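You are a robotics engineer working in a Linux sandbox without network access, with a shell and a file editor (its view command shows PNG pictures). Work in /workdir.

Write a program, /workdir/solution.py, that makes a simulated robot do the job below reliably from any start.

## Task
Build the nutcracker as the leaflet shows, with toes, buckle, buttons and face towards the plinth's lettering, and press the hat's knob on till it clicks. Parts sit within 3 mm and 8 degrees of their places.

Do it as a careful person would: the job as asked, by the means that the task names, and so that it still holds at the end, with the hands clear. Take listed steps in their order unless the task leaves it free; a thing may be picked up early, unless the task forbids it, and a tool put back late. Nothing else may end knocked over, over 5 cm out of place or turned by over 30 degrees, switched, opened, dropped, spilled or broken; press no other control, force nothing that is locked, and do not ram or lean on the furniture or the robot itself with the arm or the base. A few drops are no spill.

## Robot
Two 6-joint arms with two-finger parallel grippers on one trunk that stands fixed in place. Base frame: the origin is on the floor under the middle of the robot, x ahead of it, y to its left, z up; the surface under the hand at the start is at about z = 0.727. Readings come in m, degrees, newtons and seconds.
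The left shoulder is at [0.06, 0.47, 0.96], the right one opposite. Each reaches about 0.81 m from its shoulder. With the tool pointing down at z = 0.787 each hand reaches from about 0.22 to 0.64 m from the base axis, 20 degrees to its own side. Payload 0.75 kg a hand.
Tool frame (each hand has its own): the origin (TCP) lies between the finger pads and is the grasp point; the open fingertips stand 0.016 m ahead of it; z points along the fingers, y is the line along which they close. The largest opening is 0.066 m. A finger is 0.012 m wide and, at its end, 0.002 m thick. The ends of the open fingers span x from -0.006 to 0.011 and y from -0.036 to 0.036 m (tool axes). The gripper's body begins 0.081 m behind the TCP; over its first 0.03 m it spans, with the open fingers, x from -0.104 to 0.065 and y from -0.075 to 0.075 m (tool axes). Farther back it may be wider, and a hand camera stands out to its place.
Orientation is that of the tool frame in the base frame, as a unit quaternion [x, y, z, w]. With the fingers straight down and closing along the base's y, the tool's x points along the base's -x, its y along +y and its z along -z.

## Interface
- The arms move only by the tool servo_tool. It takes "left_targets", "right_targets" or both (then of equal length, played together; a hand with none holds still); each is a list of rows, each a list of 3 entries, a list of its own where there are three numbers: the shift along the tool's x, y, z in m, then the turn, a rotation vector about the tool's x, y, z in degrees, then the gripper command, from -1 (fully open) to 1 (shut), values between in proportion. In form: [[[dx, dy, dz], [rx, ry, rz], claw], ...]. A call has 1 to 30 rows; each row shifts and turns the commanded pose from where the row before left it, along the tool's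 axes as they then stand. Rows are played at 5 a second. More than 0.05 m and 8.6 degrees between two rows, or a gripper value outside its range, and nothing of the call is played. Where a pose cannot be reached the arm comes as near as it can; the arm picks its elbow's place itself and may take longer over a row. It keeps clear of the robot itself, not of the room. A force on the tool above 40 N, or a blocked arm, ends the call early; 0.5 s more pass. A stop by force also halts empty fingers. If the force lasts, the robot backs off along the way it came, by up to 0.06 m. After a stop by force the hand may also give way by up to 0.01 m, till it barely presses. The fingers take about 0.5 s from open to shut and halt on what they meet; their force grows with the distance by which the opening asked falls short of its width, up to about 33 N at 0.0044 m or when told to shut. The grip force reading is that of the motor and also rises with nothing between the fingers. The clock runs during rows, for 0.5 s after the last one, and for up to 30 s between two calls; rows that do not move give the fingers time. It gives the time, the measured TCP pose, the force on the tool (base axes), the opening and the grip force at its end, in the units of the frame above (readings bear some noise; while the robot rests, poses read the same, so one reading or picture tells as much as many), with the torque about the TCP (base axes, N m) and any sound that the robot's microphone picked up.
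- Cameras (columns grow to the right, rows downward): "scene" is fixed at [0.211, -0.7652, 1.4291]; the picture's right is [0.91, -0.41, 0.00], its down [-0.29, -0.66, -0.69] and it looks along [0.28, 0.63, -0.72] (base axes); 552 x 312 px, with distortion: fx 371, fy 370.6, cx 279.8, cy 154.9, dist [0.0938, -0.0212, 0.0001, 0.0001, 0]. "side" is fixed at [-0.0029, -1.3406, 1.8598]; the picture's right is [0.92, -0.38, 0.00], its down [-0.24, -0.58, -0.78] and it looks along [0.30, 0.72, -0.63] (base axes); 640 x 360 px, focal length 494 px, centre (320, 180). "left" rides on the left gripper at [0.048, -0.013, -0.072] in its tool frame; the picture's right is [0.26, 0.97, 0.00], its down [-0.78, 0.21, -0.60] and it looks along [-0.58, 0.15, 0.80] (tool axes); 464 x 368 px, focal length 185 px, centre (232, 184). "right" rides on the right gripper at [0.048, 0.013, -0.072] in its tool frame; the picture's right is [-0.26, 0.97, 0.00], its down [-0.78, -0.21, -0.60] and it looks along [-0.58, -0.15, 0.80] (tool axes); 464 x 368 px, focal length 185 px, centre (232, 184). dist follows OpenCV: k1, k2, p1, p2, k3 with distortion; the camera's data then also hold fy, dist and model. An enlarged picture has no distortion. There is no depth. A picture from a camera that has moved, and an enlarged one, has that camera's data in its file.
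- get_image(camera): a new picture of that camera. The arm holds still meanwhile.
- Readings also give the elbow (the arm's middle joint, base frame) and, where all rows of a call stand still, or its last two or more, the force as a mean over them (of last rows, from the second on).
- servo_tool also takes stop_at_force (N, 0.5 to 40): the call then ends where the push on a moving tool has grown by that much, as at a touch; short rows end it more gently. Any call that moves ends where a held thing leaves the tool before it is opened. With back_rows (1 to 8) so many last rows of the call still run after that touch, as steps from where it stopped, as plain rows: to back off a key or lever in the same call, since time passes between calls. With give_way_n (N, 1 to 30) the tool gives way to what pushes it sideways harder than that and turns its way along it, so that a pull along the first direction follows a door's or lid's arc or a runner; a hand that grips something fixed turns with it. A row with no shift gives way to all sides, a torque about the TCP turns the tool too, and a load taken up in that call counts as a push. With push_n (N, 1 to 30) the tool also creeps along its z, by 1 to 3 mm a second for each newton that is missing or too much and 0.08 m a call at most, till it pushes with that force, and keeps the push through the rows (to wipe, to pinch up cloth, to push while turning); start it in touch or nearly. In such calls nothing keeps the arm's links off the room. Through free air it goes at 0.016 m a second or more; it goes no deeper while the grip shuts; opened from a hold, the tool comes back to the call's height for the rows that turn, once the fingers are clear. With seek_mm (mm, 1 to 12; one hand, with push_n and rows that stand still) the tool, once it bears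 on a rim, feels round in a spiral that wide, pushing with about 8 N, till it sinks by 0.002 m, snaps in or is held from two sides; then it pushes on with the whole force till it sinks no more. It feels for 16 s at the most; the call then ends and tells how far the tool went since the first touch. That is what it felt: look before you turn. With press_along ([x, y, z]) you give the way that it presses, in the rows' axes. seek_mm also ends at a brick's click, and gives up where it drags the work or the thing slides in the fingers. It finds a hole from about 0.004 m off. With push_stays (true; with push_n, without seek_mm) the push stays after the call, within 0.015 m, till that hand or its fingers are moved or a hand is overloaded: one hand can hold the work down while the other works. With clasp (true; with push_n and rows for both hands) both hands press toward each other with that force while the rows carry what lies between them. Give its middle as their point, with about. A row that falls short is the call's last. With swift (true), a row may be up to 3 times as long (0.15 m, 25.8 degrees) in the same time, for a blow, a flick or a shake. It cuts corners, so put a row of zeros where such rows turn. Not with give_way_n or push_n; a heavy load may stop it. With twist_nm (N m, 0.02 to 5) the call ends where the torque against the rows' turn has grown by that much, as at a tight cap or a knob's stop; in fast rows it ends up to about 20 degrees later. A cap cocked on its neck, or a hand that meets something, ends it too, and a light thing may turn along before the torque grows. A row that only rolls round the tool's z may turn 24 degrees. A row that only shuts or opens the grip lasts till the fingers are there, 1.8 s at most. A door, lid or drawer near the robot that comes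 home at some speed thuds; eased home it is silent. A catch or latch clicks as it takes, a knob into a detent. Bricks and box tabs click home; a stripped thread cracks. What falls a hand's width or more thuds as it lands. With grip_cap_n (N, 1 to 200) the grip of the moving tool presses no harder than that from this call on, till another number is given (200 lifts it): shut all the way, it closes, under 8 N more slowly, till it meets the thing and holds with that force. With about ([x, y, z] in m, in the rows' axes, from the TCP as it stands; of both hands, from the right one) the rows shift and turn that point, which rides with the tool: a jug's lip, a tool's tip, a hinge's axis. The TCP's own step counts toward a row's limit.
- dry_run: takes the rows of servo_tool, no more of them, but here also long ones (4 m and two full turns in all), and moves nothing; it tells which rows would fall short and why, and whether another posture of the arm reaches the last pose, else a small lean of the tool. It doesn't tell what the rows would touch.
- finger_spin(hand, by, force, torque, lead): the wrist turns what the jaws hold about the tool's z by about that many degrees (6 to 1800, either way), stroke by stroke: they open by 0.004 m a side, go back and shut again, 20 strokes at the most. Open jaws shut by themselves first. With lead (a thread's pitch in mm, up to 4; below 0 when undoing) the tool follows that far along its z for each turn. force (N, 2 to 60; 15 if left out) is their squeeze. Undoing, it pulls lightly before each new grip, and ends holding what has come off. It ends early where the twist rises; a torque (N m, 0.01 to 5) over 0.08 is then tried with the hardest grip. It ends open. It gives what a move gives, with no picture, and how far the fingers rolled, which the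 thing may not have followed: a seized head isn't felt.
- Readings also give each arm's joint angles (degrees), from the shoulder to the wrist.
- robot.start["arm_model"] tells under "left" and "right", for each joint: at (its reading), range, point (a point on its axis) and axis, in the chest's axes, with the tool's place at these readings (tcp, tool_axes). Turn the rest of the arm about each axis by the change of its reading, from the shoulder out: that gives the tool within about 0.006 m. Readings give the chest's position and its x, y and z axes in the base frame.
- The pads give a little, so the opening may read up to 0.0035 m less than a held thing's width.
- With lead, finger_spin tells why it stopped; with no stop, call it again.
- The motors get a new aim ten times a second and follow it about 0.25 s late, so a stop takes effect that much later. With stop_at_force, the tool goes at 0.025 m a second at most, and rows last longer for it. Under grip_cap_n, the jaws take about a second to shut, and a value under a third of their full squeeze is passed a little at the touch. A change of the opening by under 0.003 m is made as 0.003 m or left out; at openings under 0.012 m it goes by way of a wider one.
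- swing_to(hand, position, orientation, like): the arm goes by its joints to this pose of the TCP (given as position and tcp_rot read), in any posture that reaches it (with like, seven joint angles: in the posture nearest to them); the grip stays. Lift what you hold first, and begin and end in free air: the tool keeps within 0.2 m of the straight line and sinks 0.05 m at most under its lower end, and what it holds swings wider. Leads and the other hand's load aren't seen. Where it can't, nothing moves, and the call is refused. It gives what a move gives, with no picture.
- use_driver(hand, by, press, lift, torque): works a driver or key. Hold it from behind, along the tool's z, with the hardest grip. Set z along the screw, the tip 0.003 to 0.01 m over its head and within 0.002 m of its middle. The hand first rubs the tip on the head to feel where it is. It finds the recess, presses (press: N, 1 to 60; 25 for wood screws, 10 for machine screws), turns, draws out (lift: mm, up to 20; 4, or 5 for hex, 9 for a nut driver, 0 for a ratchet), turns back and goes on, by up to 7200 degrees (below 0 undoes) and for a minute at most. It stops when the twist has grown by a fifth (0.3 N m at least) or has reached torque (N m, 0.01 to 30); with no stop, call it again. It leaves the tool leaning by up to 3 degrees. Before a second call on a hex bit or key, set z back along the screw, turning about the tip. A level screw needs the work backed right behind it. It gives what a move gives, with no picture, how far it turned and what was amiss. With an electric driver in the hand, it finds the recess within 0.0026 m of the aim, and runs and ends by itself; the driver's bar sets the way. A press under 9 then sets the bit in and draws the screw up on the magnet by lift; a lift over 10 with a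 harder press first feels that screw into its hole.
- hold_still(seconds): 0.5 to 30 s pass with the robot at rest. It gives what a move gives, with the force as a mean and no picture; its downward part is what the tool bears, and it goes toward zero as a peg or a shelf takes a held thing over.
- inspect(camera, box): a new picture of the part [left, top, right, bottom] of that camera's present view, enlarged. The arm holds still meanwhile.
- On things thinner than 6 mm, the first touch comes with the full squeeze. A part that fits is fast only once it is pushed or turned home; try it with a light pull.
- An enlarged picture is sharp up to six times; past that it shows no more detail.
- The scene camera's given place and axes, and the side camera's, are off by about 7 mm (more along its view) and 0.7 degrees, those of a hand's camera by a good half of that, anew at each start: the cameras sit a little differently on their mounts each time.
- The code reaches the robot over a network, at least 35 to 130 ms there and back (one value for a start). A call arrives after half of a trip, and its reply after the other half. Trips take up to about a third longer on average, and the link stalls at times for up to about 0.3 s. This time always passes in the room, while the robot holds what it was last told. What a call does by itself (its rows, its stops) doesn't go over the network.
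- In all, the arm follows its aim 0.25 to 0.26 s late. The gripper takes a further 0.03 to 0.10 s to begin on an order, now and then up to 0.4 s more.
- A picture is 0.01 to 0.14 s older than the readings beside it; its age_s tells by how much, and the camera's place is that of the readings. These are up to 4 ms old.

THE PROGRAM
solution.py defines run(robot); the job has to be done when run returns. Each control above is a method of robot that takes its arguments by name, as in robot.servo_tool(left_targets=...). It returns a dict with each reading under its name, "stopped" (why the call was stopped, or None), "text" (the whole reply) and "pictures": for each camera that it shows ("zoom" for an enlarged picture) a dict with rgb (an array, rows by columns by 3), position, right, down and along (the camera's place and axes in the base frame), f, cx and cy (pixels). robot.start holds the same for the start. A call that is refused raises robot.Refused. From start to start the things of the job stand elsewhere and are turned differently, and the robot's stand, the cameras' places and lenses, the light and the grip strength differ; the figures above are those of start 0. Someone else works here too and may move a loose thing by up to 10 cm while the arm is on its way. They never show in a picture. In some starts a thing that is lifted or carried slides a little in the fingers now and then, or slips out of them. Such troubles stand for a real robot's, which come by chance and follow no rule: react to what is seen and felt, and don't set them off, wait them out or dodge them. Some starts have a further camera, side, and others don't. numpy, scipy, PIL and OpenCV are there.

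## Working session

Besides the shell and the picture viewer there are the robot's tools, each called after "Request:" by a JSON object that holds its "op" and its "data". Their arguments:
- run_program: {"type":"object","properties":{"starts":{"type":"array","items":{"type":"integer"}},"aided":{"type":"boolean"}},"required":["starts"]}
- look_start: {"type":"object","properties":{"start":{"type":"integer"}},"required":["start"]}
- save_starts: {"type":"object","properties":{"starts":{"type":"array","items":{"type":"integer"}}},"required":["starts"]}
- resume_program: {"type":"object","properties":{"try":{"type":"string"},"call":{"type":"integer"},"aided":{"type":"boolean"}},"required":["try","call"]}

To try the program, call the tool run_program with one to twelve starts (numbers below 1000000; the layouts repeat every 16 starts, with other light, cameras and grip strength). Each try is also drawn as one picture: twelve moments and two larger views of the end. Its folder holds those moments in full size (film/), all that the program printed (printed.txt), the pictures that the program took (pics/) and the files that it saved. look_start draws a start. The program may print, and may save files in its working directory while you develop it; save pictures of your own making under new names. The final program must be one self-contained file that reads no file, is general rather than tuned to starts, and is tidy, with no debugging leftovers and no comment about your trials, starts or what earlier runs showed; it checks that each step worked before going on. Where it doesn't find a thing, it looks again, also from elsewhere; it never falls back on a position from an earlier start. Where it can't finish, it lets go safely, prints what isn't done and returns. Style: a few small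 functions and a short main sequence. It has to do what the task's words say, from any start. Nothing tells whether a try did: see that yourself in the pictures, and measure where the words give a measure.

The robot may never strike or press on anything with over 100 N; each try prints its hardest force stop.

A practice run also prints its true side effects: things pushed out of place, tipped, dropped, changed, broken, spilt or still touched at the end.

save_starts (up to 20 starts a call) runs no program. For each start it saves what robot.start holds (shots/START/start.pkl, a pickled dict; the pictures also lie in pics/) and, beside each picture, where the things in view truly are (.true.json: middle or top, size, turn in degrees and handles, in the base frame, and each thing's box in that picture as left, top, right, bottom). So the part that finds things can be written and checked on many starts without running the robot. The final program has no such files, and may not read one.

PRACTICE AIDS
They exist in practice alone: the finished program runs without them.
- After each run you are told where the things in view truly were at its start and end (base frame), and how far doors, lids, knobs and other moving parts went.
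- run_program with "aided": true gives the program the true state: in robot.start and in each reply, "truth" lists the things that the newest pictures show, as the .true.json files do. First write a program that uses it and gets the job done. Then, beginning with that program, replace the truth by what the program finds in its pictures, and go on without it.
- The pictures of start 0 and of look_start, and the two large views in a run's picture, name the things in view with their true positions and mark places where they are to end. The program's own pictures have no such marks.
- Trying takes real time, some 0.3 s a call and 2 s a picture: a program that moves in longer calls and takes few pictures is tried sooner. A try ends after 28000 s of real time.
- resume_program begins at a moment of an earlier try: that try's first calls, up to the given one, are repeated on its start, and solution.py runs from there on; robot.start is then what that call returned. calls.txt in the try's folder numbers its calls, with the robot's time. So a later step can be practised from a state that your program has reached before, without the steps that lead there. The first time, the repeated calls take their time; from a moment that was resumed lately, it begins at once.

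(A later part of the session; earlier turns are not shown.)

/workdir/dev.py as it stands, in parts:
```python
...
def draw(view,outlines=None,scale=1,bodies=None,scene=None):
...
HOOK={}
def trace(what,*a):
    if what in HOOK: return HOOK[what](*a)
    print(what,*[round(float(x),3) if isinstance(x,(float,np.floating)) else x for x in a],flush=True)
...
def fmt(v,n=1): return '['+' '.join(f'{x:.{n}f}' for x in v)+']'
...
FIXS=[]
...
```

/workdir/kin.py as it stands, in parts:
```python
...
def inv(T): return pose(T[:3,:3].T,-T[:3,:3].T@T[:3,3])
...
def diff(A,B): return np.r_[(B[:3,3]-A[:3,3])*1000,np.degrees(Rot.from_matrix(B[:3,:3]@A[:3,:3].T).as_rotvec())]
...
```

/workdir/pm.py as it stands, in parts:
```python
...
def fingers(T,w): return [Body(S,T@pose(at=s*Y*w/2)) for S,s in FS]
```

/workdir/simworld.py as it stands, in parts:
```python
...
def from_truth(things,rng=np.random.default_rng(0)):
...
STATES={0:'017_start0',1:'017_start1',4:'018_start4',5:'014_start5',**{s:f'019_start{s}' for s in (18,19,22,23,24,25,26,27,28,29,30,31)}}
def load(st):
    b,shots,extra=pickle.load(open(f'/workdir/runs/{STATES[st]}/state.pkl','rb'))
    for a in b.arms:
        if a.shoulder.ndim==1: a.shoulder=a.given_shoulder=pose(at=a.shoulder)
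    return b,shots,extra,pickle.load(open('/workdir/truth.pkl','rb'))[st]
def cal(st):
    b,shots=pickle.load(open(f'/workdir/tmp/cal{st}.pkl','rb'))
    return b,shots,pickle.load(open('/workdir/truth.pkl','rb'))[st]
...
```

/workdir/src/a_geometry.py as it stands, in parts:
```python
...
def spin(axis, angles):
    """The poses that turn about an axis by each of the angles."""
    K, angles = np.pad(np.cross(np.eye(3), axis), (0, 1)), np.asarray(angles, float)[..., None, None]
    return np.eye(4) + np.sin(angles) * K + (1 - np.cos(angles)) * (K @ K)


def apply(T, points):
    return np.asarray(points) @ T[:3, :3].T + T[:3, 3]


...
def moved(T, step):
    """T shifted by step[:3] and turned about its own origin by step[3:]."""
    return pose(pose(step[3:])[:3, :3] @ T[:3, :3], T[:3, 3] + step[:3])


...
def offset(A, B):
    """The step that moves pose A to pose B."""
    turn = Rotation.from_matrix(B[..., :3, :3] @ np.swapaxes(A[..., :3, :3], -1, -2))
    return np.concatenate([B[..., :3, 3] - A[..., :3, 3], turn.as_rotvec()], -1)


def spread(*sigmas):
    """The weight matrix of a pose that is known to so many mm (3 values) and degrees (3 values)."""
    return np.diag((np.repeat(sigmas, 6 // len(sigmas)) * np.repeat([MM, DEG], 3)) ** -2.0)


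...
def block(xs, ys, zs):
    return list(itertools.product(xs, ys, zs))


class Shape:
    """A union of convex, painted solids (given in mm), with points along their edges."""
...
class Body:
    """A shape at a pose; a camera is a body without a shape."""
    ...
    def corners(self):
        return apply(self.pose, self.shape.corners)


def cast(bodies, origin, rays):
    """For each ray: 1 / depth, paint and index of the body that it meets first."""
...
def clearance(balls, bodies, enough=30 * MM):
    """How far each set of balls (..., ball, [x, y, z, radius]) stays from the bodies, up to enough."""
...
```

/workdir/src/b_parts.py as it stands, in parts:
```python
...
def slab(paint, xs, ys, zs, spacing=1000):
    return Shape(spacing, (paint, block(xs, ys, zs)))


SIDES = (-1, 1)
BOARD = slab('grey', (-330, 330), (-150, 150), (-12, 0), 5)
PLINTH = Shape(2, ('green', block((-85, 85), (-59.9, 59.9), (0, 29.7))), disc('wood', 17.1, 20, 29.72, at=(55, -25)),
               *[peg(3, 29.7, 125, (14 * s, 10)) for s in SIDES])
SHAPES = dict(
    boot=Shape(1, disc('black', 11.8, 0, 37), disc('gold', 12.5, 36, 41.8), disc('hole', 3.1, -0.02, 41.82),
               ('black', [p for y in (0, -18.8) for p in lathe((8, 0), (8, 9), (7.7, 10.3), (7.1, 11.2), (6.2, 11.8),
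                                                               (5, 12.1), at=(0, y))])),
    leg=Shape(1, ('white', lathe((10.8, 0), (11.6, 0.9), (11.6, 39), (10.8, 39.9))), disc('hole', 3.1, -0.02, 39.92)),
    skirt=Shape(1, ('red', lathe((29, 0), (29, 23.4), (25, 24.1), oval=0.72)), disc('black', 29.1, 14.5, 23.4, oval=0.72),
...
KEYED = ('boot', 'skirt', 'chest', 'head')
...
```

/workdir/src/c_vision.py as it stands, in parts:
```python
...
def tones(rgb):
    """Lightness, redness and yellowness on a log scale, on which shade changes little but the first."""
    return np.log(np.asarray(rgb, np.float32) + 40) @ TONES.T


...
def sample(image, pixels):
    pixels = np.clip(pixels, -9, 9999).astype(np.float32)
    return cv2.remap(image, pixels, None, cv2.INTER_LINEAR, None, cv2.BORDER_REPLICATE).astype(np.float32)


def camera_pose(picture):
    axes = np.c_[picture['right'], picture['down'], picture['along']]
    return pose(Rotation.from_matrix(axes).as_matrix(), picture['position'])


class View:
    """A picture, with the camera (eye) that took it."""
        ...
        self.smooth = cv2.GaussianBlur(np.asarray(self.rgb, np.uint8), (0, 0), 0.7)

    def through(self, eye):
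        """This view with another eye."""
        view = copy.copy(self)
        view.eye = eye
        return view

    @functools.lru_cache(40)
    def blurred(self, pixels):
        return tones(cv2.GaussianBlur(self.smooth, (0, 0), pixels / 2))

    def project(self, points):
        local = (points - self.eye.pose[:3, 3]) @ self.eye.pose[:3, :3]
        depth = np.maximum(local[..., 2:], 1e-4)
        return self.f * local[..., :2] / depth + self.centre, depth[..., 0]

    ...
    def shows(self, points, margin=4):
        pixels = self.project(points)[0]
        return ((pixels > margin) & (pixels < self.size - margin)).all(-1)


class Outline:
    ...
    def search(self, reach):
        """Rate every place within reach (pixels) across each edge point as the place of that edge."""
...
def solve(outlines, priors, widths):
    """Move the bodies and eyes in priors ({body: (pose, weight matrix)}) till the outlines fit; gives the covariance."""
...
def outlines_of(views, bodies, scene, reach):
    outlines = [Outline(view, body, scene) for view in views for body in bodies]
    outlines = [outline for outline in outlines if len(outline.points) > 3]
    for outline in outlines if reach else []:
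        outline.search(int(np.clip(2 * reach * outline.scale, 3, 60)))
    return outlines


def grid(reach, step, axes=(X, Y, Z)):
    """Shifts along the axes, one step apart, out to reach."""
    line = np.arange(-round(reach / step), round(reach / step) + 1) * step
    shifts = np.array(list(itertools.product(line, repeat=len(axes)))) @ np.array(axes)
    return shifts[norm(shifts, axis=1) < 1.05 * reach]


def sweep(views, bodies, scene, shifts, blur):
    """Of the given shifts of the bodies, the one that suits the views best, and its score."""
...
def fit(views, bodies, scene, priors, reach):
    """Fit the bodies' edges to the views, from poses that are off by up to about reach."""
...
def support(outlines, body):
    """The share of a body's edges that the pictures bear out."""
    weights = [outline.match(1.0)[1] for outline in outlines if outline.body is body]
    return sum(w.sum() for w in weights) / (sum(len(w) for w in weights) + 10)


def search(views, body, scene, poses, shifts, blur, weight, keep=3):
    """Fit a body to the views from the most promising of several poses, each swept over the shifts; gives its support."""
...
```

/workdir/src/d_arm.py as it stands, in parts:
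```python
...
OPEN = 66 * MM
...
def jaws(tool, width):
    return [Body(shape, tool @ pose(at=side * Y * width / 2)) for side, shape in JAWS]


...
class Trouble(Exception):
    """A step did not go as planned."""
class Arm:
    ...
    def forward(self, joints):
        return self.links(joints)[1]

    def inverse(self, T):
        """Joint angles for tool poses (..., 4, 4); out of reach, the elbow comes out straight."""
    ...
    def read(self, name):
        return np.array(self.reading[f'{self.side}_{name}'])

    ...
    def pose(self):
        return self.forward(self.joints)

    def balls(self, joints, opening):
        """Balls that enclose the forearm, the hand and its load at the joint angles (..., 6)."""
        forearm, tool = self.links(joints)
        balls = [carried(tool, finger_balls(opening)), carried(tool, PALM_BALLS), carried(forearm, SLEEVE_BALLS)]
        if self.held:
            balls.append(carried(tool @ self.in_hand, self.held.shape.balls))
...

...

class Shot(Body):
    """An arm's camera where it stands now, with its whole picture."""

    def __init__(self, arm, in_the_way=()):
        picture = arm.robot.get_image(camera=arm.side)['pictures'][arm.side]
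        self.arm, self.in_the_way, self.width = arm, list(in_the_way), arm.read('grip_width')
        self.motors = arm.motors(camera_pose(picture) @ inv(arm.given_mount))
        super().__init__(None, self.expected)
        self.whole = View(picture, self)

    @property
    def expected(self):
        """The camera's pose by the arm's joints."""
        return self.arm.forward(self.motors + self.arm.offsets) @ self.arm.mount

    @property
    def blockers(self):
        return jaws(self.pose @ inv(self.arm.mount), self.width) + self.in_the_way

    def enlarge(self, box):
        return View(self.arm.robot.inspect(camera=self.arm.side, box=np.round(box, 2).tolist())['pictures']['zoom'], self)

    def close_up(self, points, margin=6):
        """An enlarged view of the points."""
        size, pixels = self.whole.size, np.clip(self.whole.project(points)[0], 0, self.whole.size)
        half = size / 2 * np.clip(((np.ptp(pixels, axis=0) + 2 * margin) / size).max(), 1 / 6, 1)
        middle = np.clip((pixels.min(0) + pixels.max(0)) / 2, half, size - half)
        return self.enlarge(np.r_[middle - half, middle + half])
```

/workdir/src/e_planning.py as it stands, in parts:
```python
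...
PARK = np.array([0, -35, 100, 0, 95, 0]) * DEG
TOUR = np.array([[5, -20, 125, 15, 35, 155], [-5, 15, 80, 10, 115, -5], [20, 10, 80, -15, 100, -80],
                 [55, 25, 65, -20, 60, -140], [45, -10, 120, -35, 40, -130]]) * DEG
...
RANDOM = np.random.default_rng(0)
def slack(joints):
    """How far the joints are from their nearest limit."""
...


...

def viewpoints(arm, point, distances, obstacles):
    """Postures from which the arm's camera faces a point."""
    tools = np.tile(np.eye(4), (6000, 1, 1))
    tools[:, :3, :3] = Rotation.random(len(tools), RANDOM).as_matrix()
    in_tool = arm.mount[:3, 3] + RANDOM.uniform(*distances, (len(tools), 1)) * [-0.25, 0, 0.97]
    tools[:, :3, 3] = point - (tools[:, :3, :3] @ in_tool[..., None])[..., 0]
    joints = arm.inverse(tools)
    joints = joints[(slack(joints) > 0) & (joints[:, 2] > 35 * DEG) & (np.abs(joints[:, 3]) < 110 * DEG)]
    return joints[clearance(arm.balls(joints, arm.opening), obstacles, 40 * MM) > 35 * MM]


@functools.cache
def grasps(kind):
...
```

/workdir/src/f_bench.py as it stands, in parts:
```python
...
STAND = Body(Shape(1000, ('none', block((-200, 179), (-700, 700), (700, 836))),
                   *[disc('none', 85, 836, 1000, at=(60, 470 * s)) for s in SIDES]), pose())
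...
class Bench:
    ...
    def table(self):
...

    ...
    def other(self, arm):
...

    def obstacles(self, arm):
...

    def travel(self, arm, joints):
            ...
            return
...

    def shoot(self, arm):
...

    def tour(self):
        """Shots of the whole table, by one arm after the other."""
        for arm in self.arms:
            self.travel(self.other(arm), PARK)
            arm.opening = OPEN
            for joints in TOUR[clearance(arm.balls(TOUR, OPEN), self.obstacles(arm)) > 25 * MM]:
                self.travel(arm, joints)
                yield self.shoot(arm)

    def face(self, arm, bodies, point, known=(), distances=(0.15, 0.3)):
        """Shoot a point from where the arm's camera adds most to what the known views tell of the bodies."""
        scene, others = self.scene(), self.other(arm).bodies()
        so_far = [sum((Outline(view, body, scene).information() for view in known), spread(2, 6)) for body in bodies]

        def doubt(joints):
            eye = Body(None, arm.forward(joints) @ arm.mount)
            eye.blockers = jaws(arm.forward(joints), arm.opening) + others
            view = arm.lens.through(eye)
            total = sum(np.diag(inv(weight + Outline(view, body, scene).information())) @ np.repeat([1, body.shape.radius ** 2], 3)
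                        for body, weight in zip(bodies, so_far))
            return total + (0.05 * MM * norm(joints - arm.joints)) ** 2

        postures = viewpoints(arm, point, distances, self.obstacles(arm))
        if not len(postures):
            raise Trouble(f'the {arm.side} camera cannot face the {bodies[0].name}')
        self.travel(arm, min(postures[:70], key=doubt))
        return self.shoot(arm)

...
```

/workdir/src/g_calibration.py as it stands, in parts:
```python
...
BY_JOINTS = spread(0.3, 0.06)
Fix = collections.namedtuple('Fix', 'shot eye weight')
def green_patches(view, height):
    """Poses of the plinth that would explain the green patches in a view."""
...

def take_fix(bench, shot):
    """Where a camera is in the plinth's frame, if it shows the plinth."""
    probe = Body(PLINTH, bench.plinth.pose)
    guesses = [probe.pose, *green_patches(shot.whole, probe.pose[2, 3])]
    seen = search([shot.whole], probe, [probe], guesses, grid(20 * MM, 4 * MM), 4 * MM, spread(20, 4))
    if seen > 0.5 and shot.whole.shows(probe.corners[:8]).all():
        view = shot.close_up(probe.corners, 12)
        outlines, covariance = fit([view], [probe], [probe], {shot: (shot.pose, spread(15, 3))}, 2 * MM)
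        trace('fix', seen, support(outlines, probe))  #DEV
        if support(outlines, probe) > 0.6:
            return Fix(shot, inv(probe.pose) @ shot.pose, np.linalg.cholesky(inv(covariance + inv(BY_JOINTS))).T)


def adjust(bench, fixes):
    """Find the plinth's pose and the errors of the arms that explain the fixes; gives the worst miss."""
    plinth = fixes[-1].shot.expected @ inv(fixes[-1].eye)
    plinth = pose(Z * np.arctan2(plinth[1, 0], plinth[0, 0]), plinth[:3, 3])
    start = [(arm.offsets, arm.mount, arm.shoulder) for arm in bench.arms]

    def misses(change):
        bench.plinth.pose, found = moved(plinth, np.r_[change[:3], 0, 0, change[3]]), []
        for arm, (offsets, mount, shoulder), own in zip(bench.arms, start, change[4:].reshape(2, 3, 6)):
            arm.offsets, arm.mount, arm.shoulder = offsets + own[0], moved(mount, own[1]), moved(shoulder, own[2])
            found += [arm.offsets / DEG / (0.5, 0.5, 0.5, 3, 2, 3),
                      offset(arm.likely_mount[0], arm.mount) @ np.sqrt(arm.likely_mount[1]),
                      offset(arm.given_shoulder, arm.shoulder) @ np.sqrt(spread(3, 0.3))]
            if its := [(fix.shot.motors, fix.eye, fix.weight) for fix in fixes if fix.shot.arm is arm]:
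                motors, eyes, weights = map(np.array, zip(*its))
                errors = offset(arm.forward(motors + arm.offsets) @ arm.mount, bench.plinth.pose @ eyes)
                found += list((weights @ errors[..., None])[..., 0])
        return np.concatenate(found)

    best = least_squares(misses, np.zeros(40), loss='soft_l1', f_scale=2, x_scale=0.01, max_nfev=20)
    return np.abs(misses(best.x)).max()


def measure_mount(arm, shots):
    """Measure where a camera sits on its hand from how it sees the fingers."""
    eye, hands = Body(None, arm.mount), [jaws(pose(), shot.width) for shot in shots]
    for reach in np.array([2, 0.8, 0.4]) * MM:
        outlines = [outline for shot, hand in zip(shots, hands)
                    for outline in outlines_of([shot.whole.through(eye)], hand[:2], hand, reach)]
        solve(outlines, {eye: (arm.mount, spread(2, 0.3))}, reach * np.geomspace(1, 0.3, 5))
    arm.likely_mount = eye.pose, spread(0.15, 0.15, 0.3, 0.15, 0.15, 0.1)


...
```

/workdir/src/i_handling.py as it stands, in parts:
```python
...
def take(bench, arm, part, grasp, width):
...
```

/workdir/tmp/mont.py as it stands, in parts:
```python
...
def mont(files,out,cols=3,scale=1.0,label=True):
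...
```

```bash
cd /workdir
./py - <<'E'
p='src/d_arm.py'; s=open(p).read()
a=s.index("class Shot")
s=s[:a]+'''class Shot(Body):
    """An arm's camera where it stands now."""

    def __init__(self, arm, in_the_way):
        self.arm, self.in_the_way = arm, in_the_way
        self.motors, self.width = arm.joints - arm.offsets, arm.read('grip_width')
        super().__init__(None, self.expected)
        self.frame = arm.lens.through(self)

    @property
    def expected(self):
        """The camera's pose by the arm's joints."""
        return self.arm.forward(self.motors + self.arm.offsets) @ self.arm.mount

    @property
    def blockers(self):
        return jaws(self.pose @ inv(self.arm.mount), self.width) + self.in_the_way

    def picture(self, box):
        return self.arm.robot.inspect(camera=self.arm.side, box=np.round(box, 2).tolist())['pictures']['zoom']

    def panorama(self):
        """All that the camera sees, joined from four enlarged quarters."""
        half = np.tile(self.frame.size / 2, 2)
        quarters = [[self.picture(half * (x, y, x + 1, y + 1)) for x in (0, 1)] for y in (0, 1)]
        rgb = np.vstack([np.hstack([quarter['rgb'] for quarter in row]) for row in quarters])
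        return View({**quarters[0][0], 'rgb': rgb}, self)

    def close_up(self, points, margin=15 * MM):
        """An enlarged view of the points and so much around them."""
        size, (pixels, depth) = self.frame.size, self.frame.project(points)
        pixels = np.clip(pixels, 0, size)
        share = (np.ptp(pixels, axis=0) + 2 * margin * self.frame.f / depth.mean()) / size
        half = size / 2 * np.clip(share.max(), 1 / 6, 1)
        middle = np.clip((pixels.min(0) + pixels.max(0)) / 2, half, size - half)
        return View(self.picture(np.r_[middle - half, middle + half]), self)
'''
open(p,'w').write(s)

p='src/e_planning.py'; s=open(p).read()
a=s.index("def viewpoints"); b=s.index("@functools.cache")
s=s[:a]+'''def viewpoints(arm, points, distances, obstacles):
    """Postures from which the arm's camera has all the points in its frame."""
    tools = np.tile(np.eye(4), (8000, 1, 1))
    tools[:, :3, :3] = Rotation.random(len(tools), RANDOM).as_matrix()
    in_tool = arm.mount[:3, 3] + RANDOM.uniform(*distances, (len(tools), 1)) * [-0.32, 0, 0.95]
    tools[:, :3, 3] = (points.min(0) + points.max(0)) / 2 - (tools[:, :3, :3] @ in_tool[..., None])[..., 0]
    joints = arm.inverse(tools)
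    joints = joints[(slack(joints) > 0) & (joints[:, 2] > 35 * DEG) & (np.abs(joints[:, 3]) < 110 * DEG)]
    joints = joints[clearance(arm.balls(joints, arm.opening), obstacles, 40 * MM) > 35 * MM]
    return [q for q in joints[:200] if arm.lens.through(Body(None, arm.forward(q) @ arm.mount)).shows(points, 15).all()]


'''+s[b:]
open(p,'w').write(s)

p='src/f_bench.py'; s=open(p).read()
a=s.index("    def tour"); b=s.index("    def face")
s=s[:a]+'''    def tour(self):
        """Views of the whole table, by one arm after the other and with the fingers at several openings."""
        views = []
        for arm in self.arms:
            self.travel(self.other(arm), PARK)
            for k, joints in enumerate(TOUR[clearance(arm.balls(TOUR, OPEN), self.obstacles(arm)) > 25 * MM]):
                arm.opening = OPEN - k * 12 * MM
                self.travel(arm, joints)
                views.append(self.shoot(arm).panorama())
        return views

'''+s[b:]
open(p,'w').write(s)

p='src/g_calibration.py'; s=open(p).read()
a=s.index("def take_fix"); b=s.index("def adjust")
s=s[:a]+'''def fixes_in(bench, views):
    """Where the cameras were in the plinth's frame, for those of the views that show the plinth."""
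    for view in views:
        probe, shot = Body(PLINTH, bench.plinth.pose), view.eye
        guesses = [probe.pose, *green_patches(view, probe.pose[2, 3])]
        seen = search([view], probe, [probe], guesses, grid(20 * MM, 4 * MM), 4 * MM, spread(20, 4))
        if seen > 0.5 and view.shows(probe.corners[:8]).sum() > 6:
            outlines, covariance = fit([view], [probe], [probe], {shot: (shot.pose, spread(15, 3))}, 2 * MM)
            trace('fix', seen, support(outlines, probe))  #DEV
            if support(outlines, probe) > 0.6:
                yield Fix(shot, inv(probe.pose) @ shot.pose, np.linalg.cholesky(inv(covariance + inv(BY_JOINTS))).T)


'''+s[b:]
s=s.replace('''explain the fixes; gives the worst miss."""''','''explain the fixes; gives the fixes that agree."""
    if not fixes:
        raise Trouble('the plinth was not found')
    fixes = sorted(fixes, key=lambda fix: fix.shot.arm.side)''')
s=s.replace('''        bench.plinth.pose, found = moved(plinth, np.r_[change[:3], 0, 0, change[3]]), []''','''        bench.plinth.pose, doubts, found = moved(plinth, np.r_[change[:3], 0, 0, change[3]]), [], []''')
s=s.replace('''            found += [arm.offsets / DEG / (0.5, 0.5, 0.5, 3, 2, 3),
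                      offset(arm.likely_mount[0], arm.mount) @ np.sqrt(arm.likely_mount[1]),
                      offset''','''            doubts += [arm.offsets / DEG / (0.7, 0.5, 0.5, 3, 2, 3),
                       offset(arm.likely_mount[0], arm.mount) @ np.sqrt(arm.likely_mount[1]),
                       offset''').replace("return np.concatenate(found)","return np.concatenate(found + doubts)")
s=s.replace('''    return np.abs(misses(best.x)).max()
''','''    worst = np.abs(misses(best.x)).reshape(-1, 6).max(1)[:len(fixes)]
    trace('adjust', worst)  #DEV
    return fixes if worst.max() < 7 else adjust(bench, [fix for fix, miss in zip(fixes, worst) if miss < worst.max()])
''')
a=s.index("def measure_mount")
s=s[:a]+'''def measure_mount(arm, views):
    """Measure where a camera sits on its hand from how it sees the fingers."""
    eye, hands = Body(None, arm.mount), {view: jaws(pose(), view.eye.width) for view in views if view.eye.arm is arm}
    eye.pose = pose(at=-sum(sweep([view.through(eye)], hand[:2], hand, grid(10 * MM, MM), MM)[0]
                            for view, hand in hands.items()) / len(hands)) @ eye.pose
    for reach in np.array([2, 0.8, 0.4]) * MM:
        outlines = [outline for view, hand in hands.items()
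                    for outline in outlines_of([view.through(eye)], hand[:2], hand, reach)]
        solve(outlines, {eye: (arm.mount, spread(3, 0.4))}, reach * np.geomspace(1, 0.3, 5))
    arm.likely_mount = eye.pose, spread(0.15, 0.15, 0.3, 0.15, 0.15, 0.1)


def circle_plinth(bench, arm):
    """Close views of the plinth from postures that differ as much as can be."""
    bench.travel(bench.other(arm), PARK)
    arm.opening, done = OPEN, list(TOUR)
    postures = viewpoints(arm, bench.plinth.corners, (0.22, 0.34), bench.obstacles(arm))
    for _ in postures[:5]:
        done.append(max(postures, key=lambda joints: norm((joints - done) * [2, 2, 2, 1, 1, 0.5], axis=1).min()))
        bench.travel(arm, done[-1])
        yield bench.shoot(arm).close_up(bench.plinth.corners)


def calibrate(bench):
    """Learn how the arms truly stand from the plinth, anew if that was moved meanwhile; gives views of the table."""
    for _ in range(3):
        views = bench.tour()
        fixes = adjust(bench, list(fixes_in(bench, views)))
        for arm in bench.arms[::-1]:
            fixes += fixes_in(bench, circle_plinth(bench, arm))
            measure_mount(arm, views)
        fixes = adjust(bench, fixes)
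        trace('calibrated', bench, 0, fixes)  #DEV
        if min(sum(fix.shot.arm is arm for fix in fixes) for arm in bench.arms) > 5:
            return views
    raise Trouble('the plinth was not seen well enough')
'''
open(p,'w').write(s)
E
cat >> simworld.py <<'E'
def stitch(s):
    u,v=np.meshgrid(np.arange(928.),np.arange(736.)); out=np.zeros((736,928,3),np.uint8)
    for t in s.views:
        px=(np.dstack([u,v])-[463.5,367.5])*t.f/(2*s.whole.f)+t.centre; ok=((px>-0.6)&(px<t.size-0.4)).all(2)
        out[ok]=cv2.remap(t.rgb,px.astype(np.float32),None,cv2.INTER_CUBIC,None,cv2.BORDER_REPLICATE)[ok]
    V=View(dict(rgb=out,f=2*s.whole.f,cx=464,cy=368),s); s.frame=s.arm.lens.through(s); s.views=s.whole=None; return V
E
cat >> dev.py <<'E'
WORST=[]
HOOK['adjust']=lambda w:WORST.append(w.max())
E
cat > tmp/c1.py <<'E'
from simworld import *
for st in map(int,sys.argv[1:]):
    b,shots,extra,tr=load(st); t0=time.time(); WORST.clear(); FIXS.clear()
    for a in b.arms: a.offsets=np.zeros(6); a.mount=a.given_mount; a.likely_mount=a.mount,spread(4,.4); a.lens=shots[5*(a.side=='right')].whole.through(None)
    b.plinth.pose=pose(at=.74*Z); views=[stitch(s) for s in shots]
    for s in shots: s.pose=s.expected
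    fixes=adjust(b,list(fixes_in(b,views))); n=[sum(f.shot.arm is a for f in fixes) for a in b.arms]
    for s in extra: s.pose=s.expected
    fixes+=fixes_in(b,[s.views[0] for s in extra]); M=[]
    for a in b.arms:
        measure_mount(a,[s.whole for s in extra]); m=a.likely_mount[0]; measure_mount(a,views); M.append(fmt(kin.diff(m,a.likely_mount[0])))
    fixes=adjust(b,fixes); n+=[sum(f.shot.arm is a for f in fixes) for a in b.arms]
    print(st,n,fmt(WORST,0),fmt(np.percentile(FIXS,[0,50]),2),*M,f'{time.time()-t0:.0f}s',flush=True)
    for s in shots: s.pose=s.expected
    b.fixes=b.mounts=None; pickle.dump((b,views),open(f'tmp/cal{st}.pkl','wb'))
E
(./py tmp/c1.py 0 1 18 19 4 5 22 23 > tmp/o1.txt 2>&1 & ./py tmp/c1.py 24 25 26 27 28 29 30 31 > tmp/o2.txt 2>&1; wait); cat tmp/o1.txt tmp/o2.txt
```

```text
0 [4, 4, 8, 8] [3 6] [0.77 0.83] [0.0 -0.1 -0.3 -0.0 -0.0 -0.1] [0.0 0.3 -0.4 0.1 0.0 0.1] 13s
1 [3, 1, 4, 2] [3 5] [0.80 0.81] [-0.0 -0.3 -0.4 -0.1 -0.0 -0.1] [-0.1 0.2 -0.1 0.1 0.0 0.1] 13s
18 [4, 4, 10, 9] [1 3] [0.75 0.83] [0.0 -0.3 -0.5 -0.1 0.0 -0.1] [-0.1 0.4 -0.2 0.2 0.0 0.1] 13s
19 [5, 3, 8, 7] [5 2] [0.71 0.81] [0.0 -0.2 -0.6 -0.1 0.0 -0.1] [-0.1 0.2 -0.2 0.1 0.1 0.1] 13s
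4 [4, 4, 9, 6] [2 3] [0.73 0.84] [-0.1 -0.3 -0.3 -0.1 0.1 -0.1] [0.1 0.3 -0.9 0.0 0.0 0.1] 12s
5 [4, 4, 6, 7] [2 2] [0.74 0.82] [0.0 -0.4 -0.3 -0.2 -0.0 -0.2] [-0.1 0.3 -0.1 0.1 0.0 0.1] 12s
22 [3, 4, 8, 8] [4 3] [0.54 0.81] [0.2 -0.2 -0.8 -0.1 -0.0 -0.1] [-0.0 0.3 -0.2 0.1 0.0 0.1] 13s
23 [3, 4, 3, 4] [15 4 162 159 4] [0.62 0.82] [0.0 -0.1 -0.0 -0.1 -0.0 -0.1] [-0.1 0.2 -0.2 0.1 0.0 0.1] 14s
24 [3, 2, 5, 5] [2 3] [0.74 0.83] [-0.0 -0.2 -0.1 -0.1 0.0 -0.1] [0.0 0.2 -0.2 0.0 -0.0 0.1] 13s
25 [4, 4, 7, 9] [2 5] [0.54 0.82] [0.1 -0.3 -0.3 -0.1 -0.0 -0.2] [-0.0 0.3 -0.3 0.1 0.0 0.2] 13s
26 [3, 1, 8, 5] [15 3 3] [0.74 0.80] [-0.1 -0.2 -0.3 -0.1 0.1 -0.1] [0.0 0.1 -0.5 -0.0 0.0 0.1] 13s
27 [2, 4, 5, 8] [29 7 12 4] [0.52 0.81] [-0.1 -0.2 -0.0 -0.1 -0.0 -0.1] [-0.1 0.3 -0.1 0.1 0.1 0.1] 13s
28 [4, 4, 10, 7] [2 4] [0.73 0.82] [0.0 -0.2 -0.5 -0.0 0.0 -0.1] [-0.1 0.3 -0.3 0.1 0.0 0.1] 12s
29 [4, 5, 8, 7] [6 6] [0.74 0.83] [-0.1 -0.3 -0.3 -0.1 0.1 -0.1] [-0.1 0.1 -0.1 0.0 0.0 0.1] 12s
30 [4, 3, 7, 7] [19 2 3] [0.67 0.83] [0.1 -0.4 -0.7 -0.1 -0.0 -0.2] [0.0 0.4 -0.3 0.2 0.0 0.1] 13s
31 [4, 3, 5, 5] [3 3] [0.75 0.82] [-0.1 -0.2 -0.1 -0.1 0.0 -0.1] [-0.1 0.4 -0.1 0.1 0.0 0.1] 12s
```

```bash
cd /workdir && ./py - <<'E'
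p='src/g_calibration.py'; s=open(p).read()
s=s.replace("view.shows(probe.corners[:8]).sum() > 6","view.shows(probe.corners[:8]).sum() > 4")
s=s.replace("for _ in postures[:5]:","for _ in postures[:10]:")
s=s.replace("""            fixes += fixes_in(bench, circle_plinth(bench, arm))
""","""            wanted = 9 - sum(fix.shot.arm is arm for fix in fixes)
            fixes += itertools.islice(fixes_in(bench, circle_plinth(bench, arm)), wanted)
""").replace("for arm in bench.arms) > 5:","for arm in bench.arms) > 6:")
open(p,'w').write(s)
E
(./py tmp/c1.py 0 1 18 19 4 5 22 23 > tmp/o1.txt 2>&1 & ./py tmp/c1.py 24 25 26 27 28 29 30 31 > tmp/o2.txt 2>&1; wait); cat tmp/o1.txt tmp/o2.txt | cut -d']' -f1-2
cat > tmp/v5.py <<'E'
from simworld import *
ims=[]
for st in map(int,sys.argv[1:]):
    b,views,tr=cal(st)
    z=b.plinth.pose[2,3]-.012; xs,ys=np.arange(1.0,0.1,-0.002),np.arange(0.65,-0.6,-0.002)
    P=np.array(block(xs,ys,(z,))).reshape(len(xs),len(ys),3); L=[]
    for v in views:
        px=v.project(P)[0]; im=sample(v.smooth,px); ok=v.shows(P); ok[ok]=v.cast([STAND],px[ok])[0]==0; im[~ok]=np.nan; L.append(im)
    ims.append(np.nan_to_num(np.nanmedian(L,0)).astype(np.uint8))
mont(ims,'tmp/a.png',2,1)
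mont([v.rgb for v in views],'tmp/b.png',5,0.33)
E
./py tmp/v5.py 5 24 18 31 2>/dev/null
```

```text
0 [4, 4, 10, 10] [3 6
1 [3, 1, 8, 5] [3 4
18 [4, 4, 10, 10] [1 2
19 [5, 3, 11, 7] [5 41 2
4 [4, 5, 10, 11] [5 5
5 [4, 4, 10, 10] [2 2
22 [3, 4, 9, 9] [4 3
23 [3, 4, 4, 3] [515 17 4 141 135 115 69 109 113 103 2
24 [3, 2, 8, 7] [2 8 4
25 [5, 4, 10, 10] [2 11 4
26 [3, 1, 9, 7] [15 3 5
27 [2, 4, 7, 10] [29 7 12 4
28 [4, 4, 10, 10] [2 4
29 [4, 5, 10, 11] [6 6
30 [4, 4, 10, 10] [19 2 3
31 [4, 4, 6, 7] [4 4
```

View /workdir/tmp/a.png

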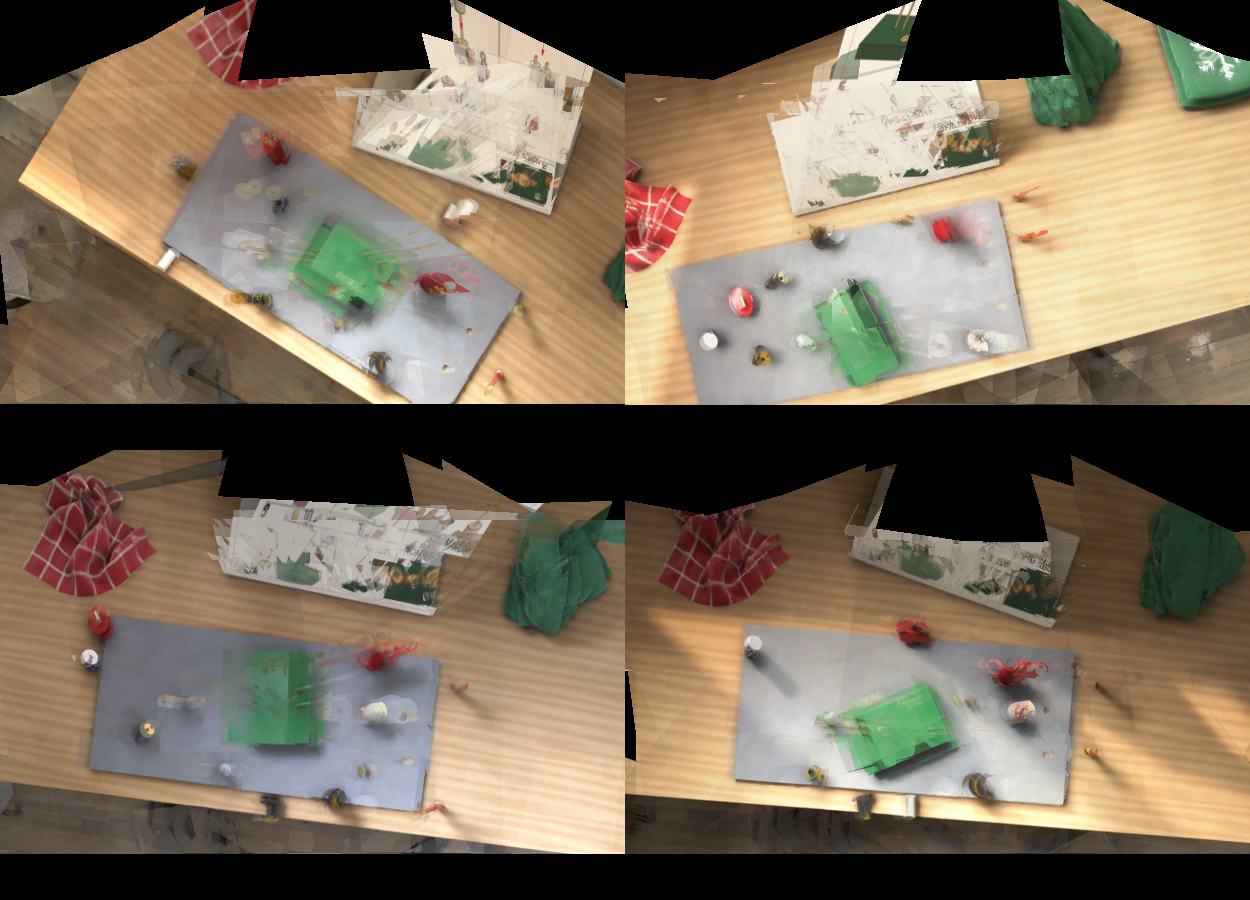

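View /workdir/tmp/b.png

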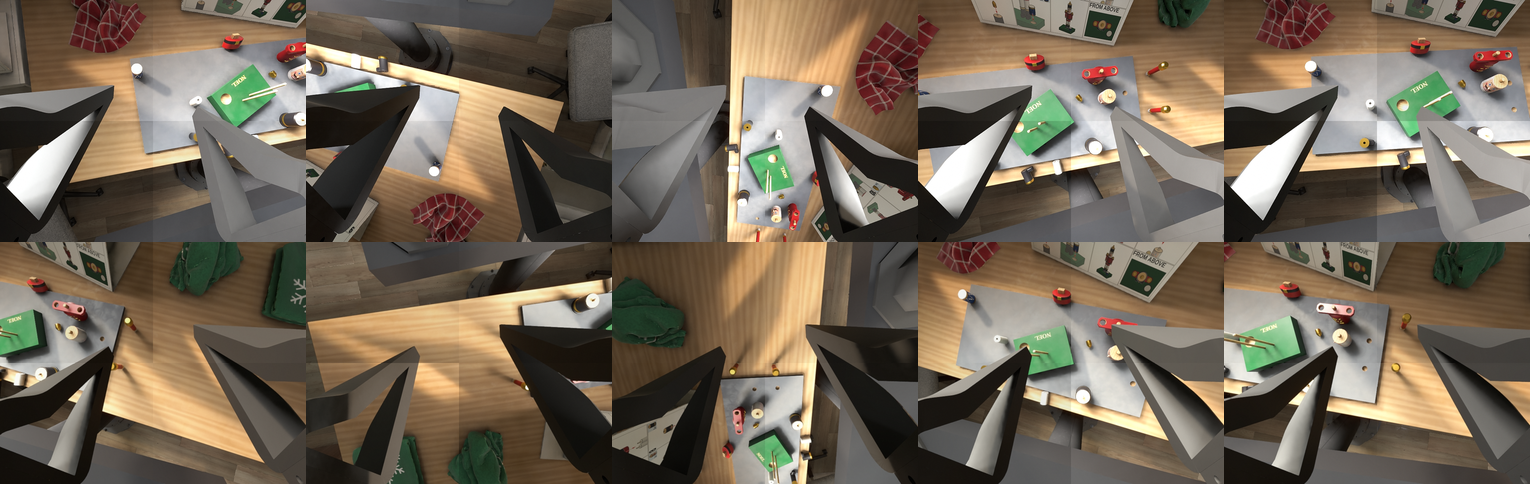

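```bash
cd /workdir && ./py - <<'E'
p='src/f_bench.py'; s=open(p).read()
s=s.replace(" and with the fingers at several openings","")
s=s.replace("""            for k, joints in enumerate(TOUR[clearance(arm.balls(TOUR, OPEN), self.obstacles(arm)) > 25 * MM]):
                arm.opening = OPEN - k * 12 * MM
""","""            arm.opening = OPEN
            for joints in TOUR[clearance(arm.balls(TOUR, OPEN), self.obstacles(arm)) > 25 * MM]:
""")
open(p,'w').write(s)
p='src/c_vision.py'; s=open(p).read()
s=s.replace("@functools.lru_cache(40)","@functools.lru_cache(8)")
s=s.replace('''    @functools.lru''','''    def around(self, point, radius):
        """The piece of this view within a radius of a point."""
        pixel, depth = self.project(point)
        low, high = (np.clip(pixel + side * radius * self.f / depth, 0, self.size).astype(int) for side in SIDES)
        cx, cy = self.centre + 0.5 - low
        return View(dict(rgb=self.rgb[low[1]:high[1], low[0]:high[0]], f=self.f, cx=cx, cy=cy), self.eye)

    @functools.lru''')
s=s.replace('''def camera_pose''','''def join(first, second, axis):
    """Two pictures as one, the brighter dimmed to match the other along their seam."""
    gain = np.median((first.take(-1, axis) + 1.0) / (second.take(0, axis) + 1.0))
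    return np.uint8(np.concatenate([first / max(gain, 1), second * min(gain, 1.0)], axis))


def camera_pose''')
open(p,'w').write(s)
p='src/d_arm.py'; s=open(p).read()
s=s.replace("""        rgb = np.vstack([np.hstack([quarter['rgb'] for quarter in row]) for row in quarters])
""","""        rgb = join(*[join(left['rgb'], right['rgb'], 1) for left, right in quarters], 0)
""")
open(p,'w').write(s)
p='simworld.py'; s=open(p).read()
s=s.replace("    V=View(dict(rgb=out,","    out=join(*[join(h[:,:464],h[:,464:],1) for h in (out[:368],out[368:])],0)\n    V=View(dict(rgb=out,")
open(p,'w').write(s)
p='src/b_parts.py'; s=open(p).read()
s=s.replace("PLINTH =","""LEAFLET = Shape(5, ('white', block((-210, 210), (0, 40), (0, 10))),
                ('white', block((-210, 210), (15, 195), (0,)) + block((-210, 210), (150, 195), (268,))))
PLINTH =""")
open(p,'w').write(s)
E
cat > src/h_finding.py <<'E'


# ---------------------------------------------------------------- finding things

RESTING = spread(10, 10, 3, 6, 6, 20)
LEVEL = spread(20, 20, 0.3, 0.1, 0.1, 5)


@functools.cache
def restings(kind):
    """The ways in which a part can rest with its middle over the origin, upright first, each in all its turns."""
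    shape, ways = SHAPES[kind], []
    faces = ConvexHull(shape.corners - shape.middle).equations
    for down in [-Z, X, Z] + [-X, Y, -Y] * (kind in KEYED):
        *down, depth = faces[(faces[:, :3] @ down / faces[:, 3]).argmin()]
        T = pose(Rotation.align_vectors(-Z, down)[0].as_matrix(), -depth * Z) @ pose(at=-shape.middle)
        ways.append(TURNS[::2 if kind in KEYED or abs(down[2]) < 0.9 else 36] @ T)
    return ways


def overlay(views, images, points, scene):
    """For each view, its image's values at a grid of points, masked where these are hidden."""
    layers = []
    for view, image in zip(views, images):
        (pixels, depth), seen = view.project(points), view.shows(points)
        seen[seen] = view.cast(scene, pixels[seen])[0] * depth[seen] < 1
        hidden = cv2.dilate(np.uint8(~seen), np.ones((5, 5)))
        values = np.atleast_3d(sample(image, pixels))
        layers.append(np.ma.array(values, mask=hidden[..., None] + 0 * values))
    return np.ma.stack(layers)


def find_furnishings(bench, views):
    """Find the board under the plinth and the leaflet behind it, in a picture of the table as from above."""
    level = bench.plinth.pose[2, 3] - 6 * MM
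    points = np.array(block(range(1000, 100, -3), range(750, -750, -3), (level / MM,))).reshape(300, 500, 3) * MM
    rgb = np.ma.median(overlay(views, [view.smooth for view in views], points, [STAND]), 0).filled(PAINTS['table'])
    above = View(dict(rgb=rgb, f=1 / MM, cx=250, cy=150), Body(None, pose(-np.c_[Y, X, Z], (0.55, 0, level + 3))))
    board, lip = bench.board, Body(slab('white', (-210, 210), (0, 100), (0, 10), 5), None)
    search([above], board, [board, bench.table], pose(at=bench.plinth.pose[:3, 3]) @ spin(Z, np.arange(-180, 0, 4) * DEG),
           grid(0.18, 12 * MM, (X, Y)), 10 * MM, LEVEL)
    fit(views, [board], [board, bench.table, bench.plinth], {board: (board.pose, LEVEL)}, 3 * MM)
    behind = [board.pose @ pose(Z * turn * DEG, (x, 0.3, -12 * MM)) for turn in range(-40, 41, 5) for x in (-0.22, 0, 0.22)]
    seen = search([above], lip, [lip, bench.table], behind, grid(0.17, 12 * MM, (X, Y)), 10 * MM, LEVEL)
    trace('furnishings', above, board, lip, seen)  #DEV
    bench.fixtures = [STAND, Body(LEAFLET, lip.pose)]


def bumps(bench, views):
    """Points on and around the board at which the views agree that something small stands out, the plainest first."""
    points = np.array(block(range(-480, 481, 4), range(-240, 301, 4), (6,))).reshape(241, -1, 3) * MM
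    points, solid = apply(bench.board.pose, points), [bench.plinth] + bench.fixtures + bench.built
    blobs = [cv2.blur(sum(cv2.cornerMinEigenVal(tone, 21) for tone in cv2.split(tones(view.smooth))), (11, 11))
             for view in views]
    layers = np.ma.log(overlay(views, blobs, points, solid)[..., 0] / 1e-5 + 1)
    strength, points = (layers.sum(0) / (layers.count(0) + 1)).filled(0).ravel(), points.reshape(-1, 3)
    balls = np.c_[points, np.zeros(len(points))][:, None]
    for _ in range(40):
        strength[clearance(balls, solid + bench.loose) < 10 * MM] = 0
        trace('bump', strength)  #DEV
        point = points[strength.argmax()]
        strength[norm(points - point, axis=1) < 28 * MM] = 0
        yield point


def identify(bench, views, point, kinds):
    """The part of these kinds that best explains what the views show near a point, and its support."""
    scene = [body for body in bench.scene() if norm(body.middle - point) < body.shape.radius + 0.1]
    shifts = np.vstack([grid(20 * MM, 4 * MM, (X, Y)) - drop * MM * Z for drop in (0, 6, 12)])
    place, found = pose(at=(*point[:2], bench.board.pose[2, 3])), []
    for ways in (slice(1), slice(1, None)):
        for kind in kinds:
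            part = Body(SHAPES[kind], None, kind)
            poses = place @ np.vstack(restings(kind)[ways])
            found.append((search(views, part, scene + [part], poses, shifts, 2.5 * MM, RESTING, 2), part))
        trace('identify', views, scene, found)  #DEV
        if max(seen for seen, _ in found) > 0.95:
            break
    return max(found, key=lambda pair: pair[0])


def clear_views(bench, views, point):
    """The pieces around a point of the nearest views that show it."""
    def hindrance(view):
        near = point + grid(20 * MM, 20 * MM) + 20 * MM * Z
        pixels, depth = view.project(near)
        return depth.mean() + np.mean((view.cast(bench.scene()[2:], pixels)[0] * depth > 1) | ~view.shows(near))

    return [view.around(point, 0.11) for view in sorted(views, key=hindrance)[:3] if view.shows(point)]
E
(./py tmp/c1.py 0 1 18 19 4 5 22 23 > tmp/o1.txt 2>&1 & ./py tmp/c1.py 24 25 26 27 28 29 30 31 > tmp/o2.txt 2>&1; wait); tail -n1 tmp/o1.txt | cut -c1-60
cat > tmp/f1.py <<'E'
from simworld import *
ims=[];S=[]
def furn(above,board,lip,seen): above.rgb=np.uint8(above.rgb); ims.append(draw(above,bodies=[board,lip])); print(round(seen,2),end=' ')
HOOK['furnishings']=furn; HOOK['bump']=lambda s:S.append(s.max())
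for st in sorted(STATES,key=lambda s:s%16):
    b,views,tr=cal(st); t0=time.time(); b.loose=[]; find_furnishings(b,views); t1=time.time(); S.clear()
    P=np.array(list(bumps(b,views))); L,pl,bo=from_truth(tr); C=b.board.pose@inv(bo.pose); out=[]
    for p in L:
        d=norm((P-apply(C,p.middle))[:,:2],axis=1); k=np.flatnonzero(d<0.02); out.append(f'{k[0]}' if len(k) else f'{p.name}!{d.argmin()}/{d.min()*1000:.0f}')
    print(st,fmt(kin.diff(bo.pose,b.board.pose)[[0,1,5]]),[fmt(apply(inv(b.fixtures[1].pose)@C,t['centre'])*1000,0) for t in tr if 'leaflet' in t['name']],*out,fmt(S[::10]),f'{t1-t0:.0f}s {time.time()-t1:.0f}s',flush=True)
    pickle.dump((b,views),open(f'tmp/cal{st}.pkl','wb'))
mont(ims,'tmp/a.png',4,0.75)
E
./py tmp/f1.py
```

```text
23 [3, 4, 4, 3] [527 17 4 140 135 115 70 109 113 103 2] [0.6
0.51 0 [1.2 -3.1 -0.4] [] 6 leg!19/51 3 leg!19/193 11 4 37 15 head!34/89 26 0 5 [6.9 6.5 6.2 5.9] 2s 0s
0.32 1 [-5.9 0.3 -0.7] ['[3 1 132]'] 17 leg!19/98 14 leg!17/79 9 chest!0/23 3 15 head!34/79 hat!23/20 drum!30/127 8 [7.0 6.5 6.1 5.9] 2s 0s
0.46 18 [5.1 -2.6 -0.4] [] 1 38 2 leg!8/104 17 chest!30/25 5 13 head!25/71 hat!22/25 4 7 [6.9 6.3 6.1 5.9] 2s 0s
0.5 19 [11.9 4.8 0.5] ['[-0 98 132]'] 9 leg!11/56 11 leg!31/66 8 chest!18/25 28 27 head!32/93 32 24 12 [7.3 6.8 6.6 6.2] 2s 0s
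0.53 4 [2.6 -4.3 -0.5] ['[-1 99 133]'] 15 leg!16/75 39 leg!34/87 16 14 22 9 head!31/62 30 37 31 [6.8 6.5 6.2 5.9] 2s 0s
0.52 5 [-4.1 -3.6 -0.2] [] 2 leg!37/26 4 14 10 chest!25/21 13 8 head!24/21 19 1 0 [6.8 6.2 5.7 5.2] 2s 0s
0.48 22 [2.6 -5.9 -0.7] [] 4 leg!26/75 0 leg!26/181 26 16 22 33 head!32/103 32 6 5 [6.6 6.4 6.1 5.9] 2s 0s
0.54 23 [-1.1 5.2 0.3] [] 1 30 7 38 3 36 25 arm!33/142 32 28 6 2 [7.1 6.4 6.0 5.7] 2s 0s
0.32 24 [3.3 0.9 0.1] [] 6 leg!6/94 11 33 14 16 10 9 head!25/82 23 drum!14/87 3 [6.9 6.5 6.0 5.7] 2s 0s
0.31 25 [1.6 1.3 -0.3] [] 1 leg!31/108 3 leg!31/43 30 chest!21/25 28 22 head!32/73 32 29 18 [6.9 6.6 6.4 6.1] 2s 0s
0.5 26 [-6.1 -1.0 -0.6] [] 22 leg!32/71 18 36 6 31 33 14 head!30/83 39 38 30 [7.0 6.6 6.3 6.2] 2s 0s
0.38 27 [-5.7 6.5 0.3] [] 2 leg!0/114 0 leg!2/83 4 chest!22/24 18 31 head!36/82 32 23 8 [7.0 6.6 6.3 6.2] 2s 0s
0.54 28 [1.9 -3.9 -0.1] ['[-3 98 133]'] 6 leg!1/100 1 leg!22/81 3 35 12 27 head!34/84 30 9 14 [6.9 6.2 6.0 5.8] 2s 0s
0.37 29 [1.4 -4.3 -0.2] [] 10 leg!39/75 20 14 0 29 15 11 head!5/106 30 4 5 [6.9 6.6 6.4 6.2] 2s 0s
0.45 30 [3.5 -1.2 0.1] [] 5 leg!5/62 6 32 16 31 23 34 head!29/25 24 12 4 [6.7 6.3 6.1 5.8] 2s 0s
0.51 31 [-3.0 -0.8 -0.5] [] 1 leg!20/107 20 38 28 9 30 24 14 36 4 2 [6.9 6.3 6.1 5.9] 2s 0s
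```

```bash
cd /workdir && cat > tmp/f2.py <<'E'
from simworld import *
ims=[];S=[]
HOOK['bump']=lambda s:S.append(s.copy())
for st in map(int,sys.argv[1:]):
    b,views,tr=cal(st); S.clear(); next(bumps(b,views)); s=S[0].reshape(241,-1).T[::-1]
    im=cv2.applyColorMap(np.uint8(np.clip(s/s.max(),0,1)*255),cv2.COLORMAP_JET)[...,::-1].copy(); im=cv2.resize(im,None,fx=2,fy=2)
    L,pl,bo=from_truth(tr)
    for p in L:
        x,y,_=apply(inv(bo.pose),p.middle)*1000; cv2.circle(im,(int((x+480)/2),int((300-y)/2)),10,(255,255,255),1)
    ims.append(im)
mont(ims,'tmp/b.png',2,1)
E
./py tmp/f2.py 0 27
```

```text
(no output)
```

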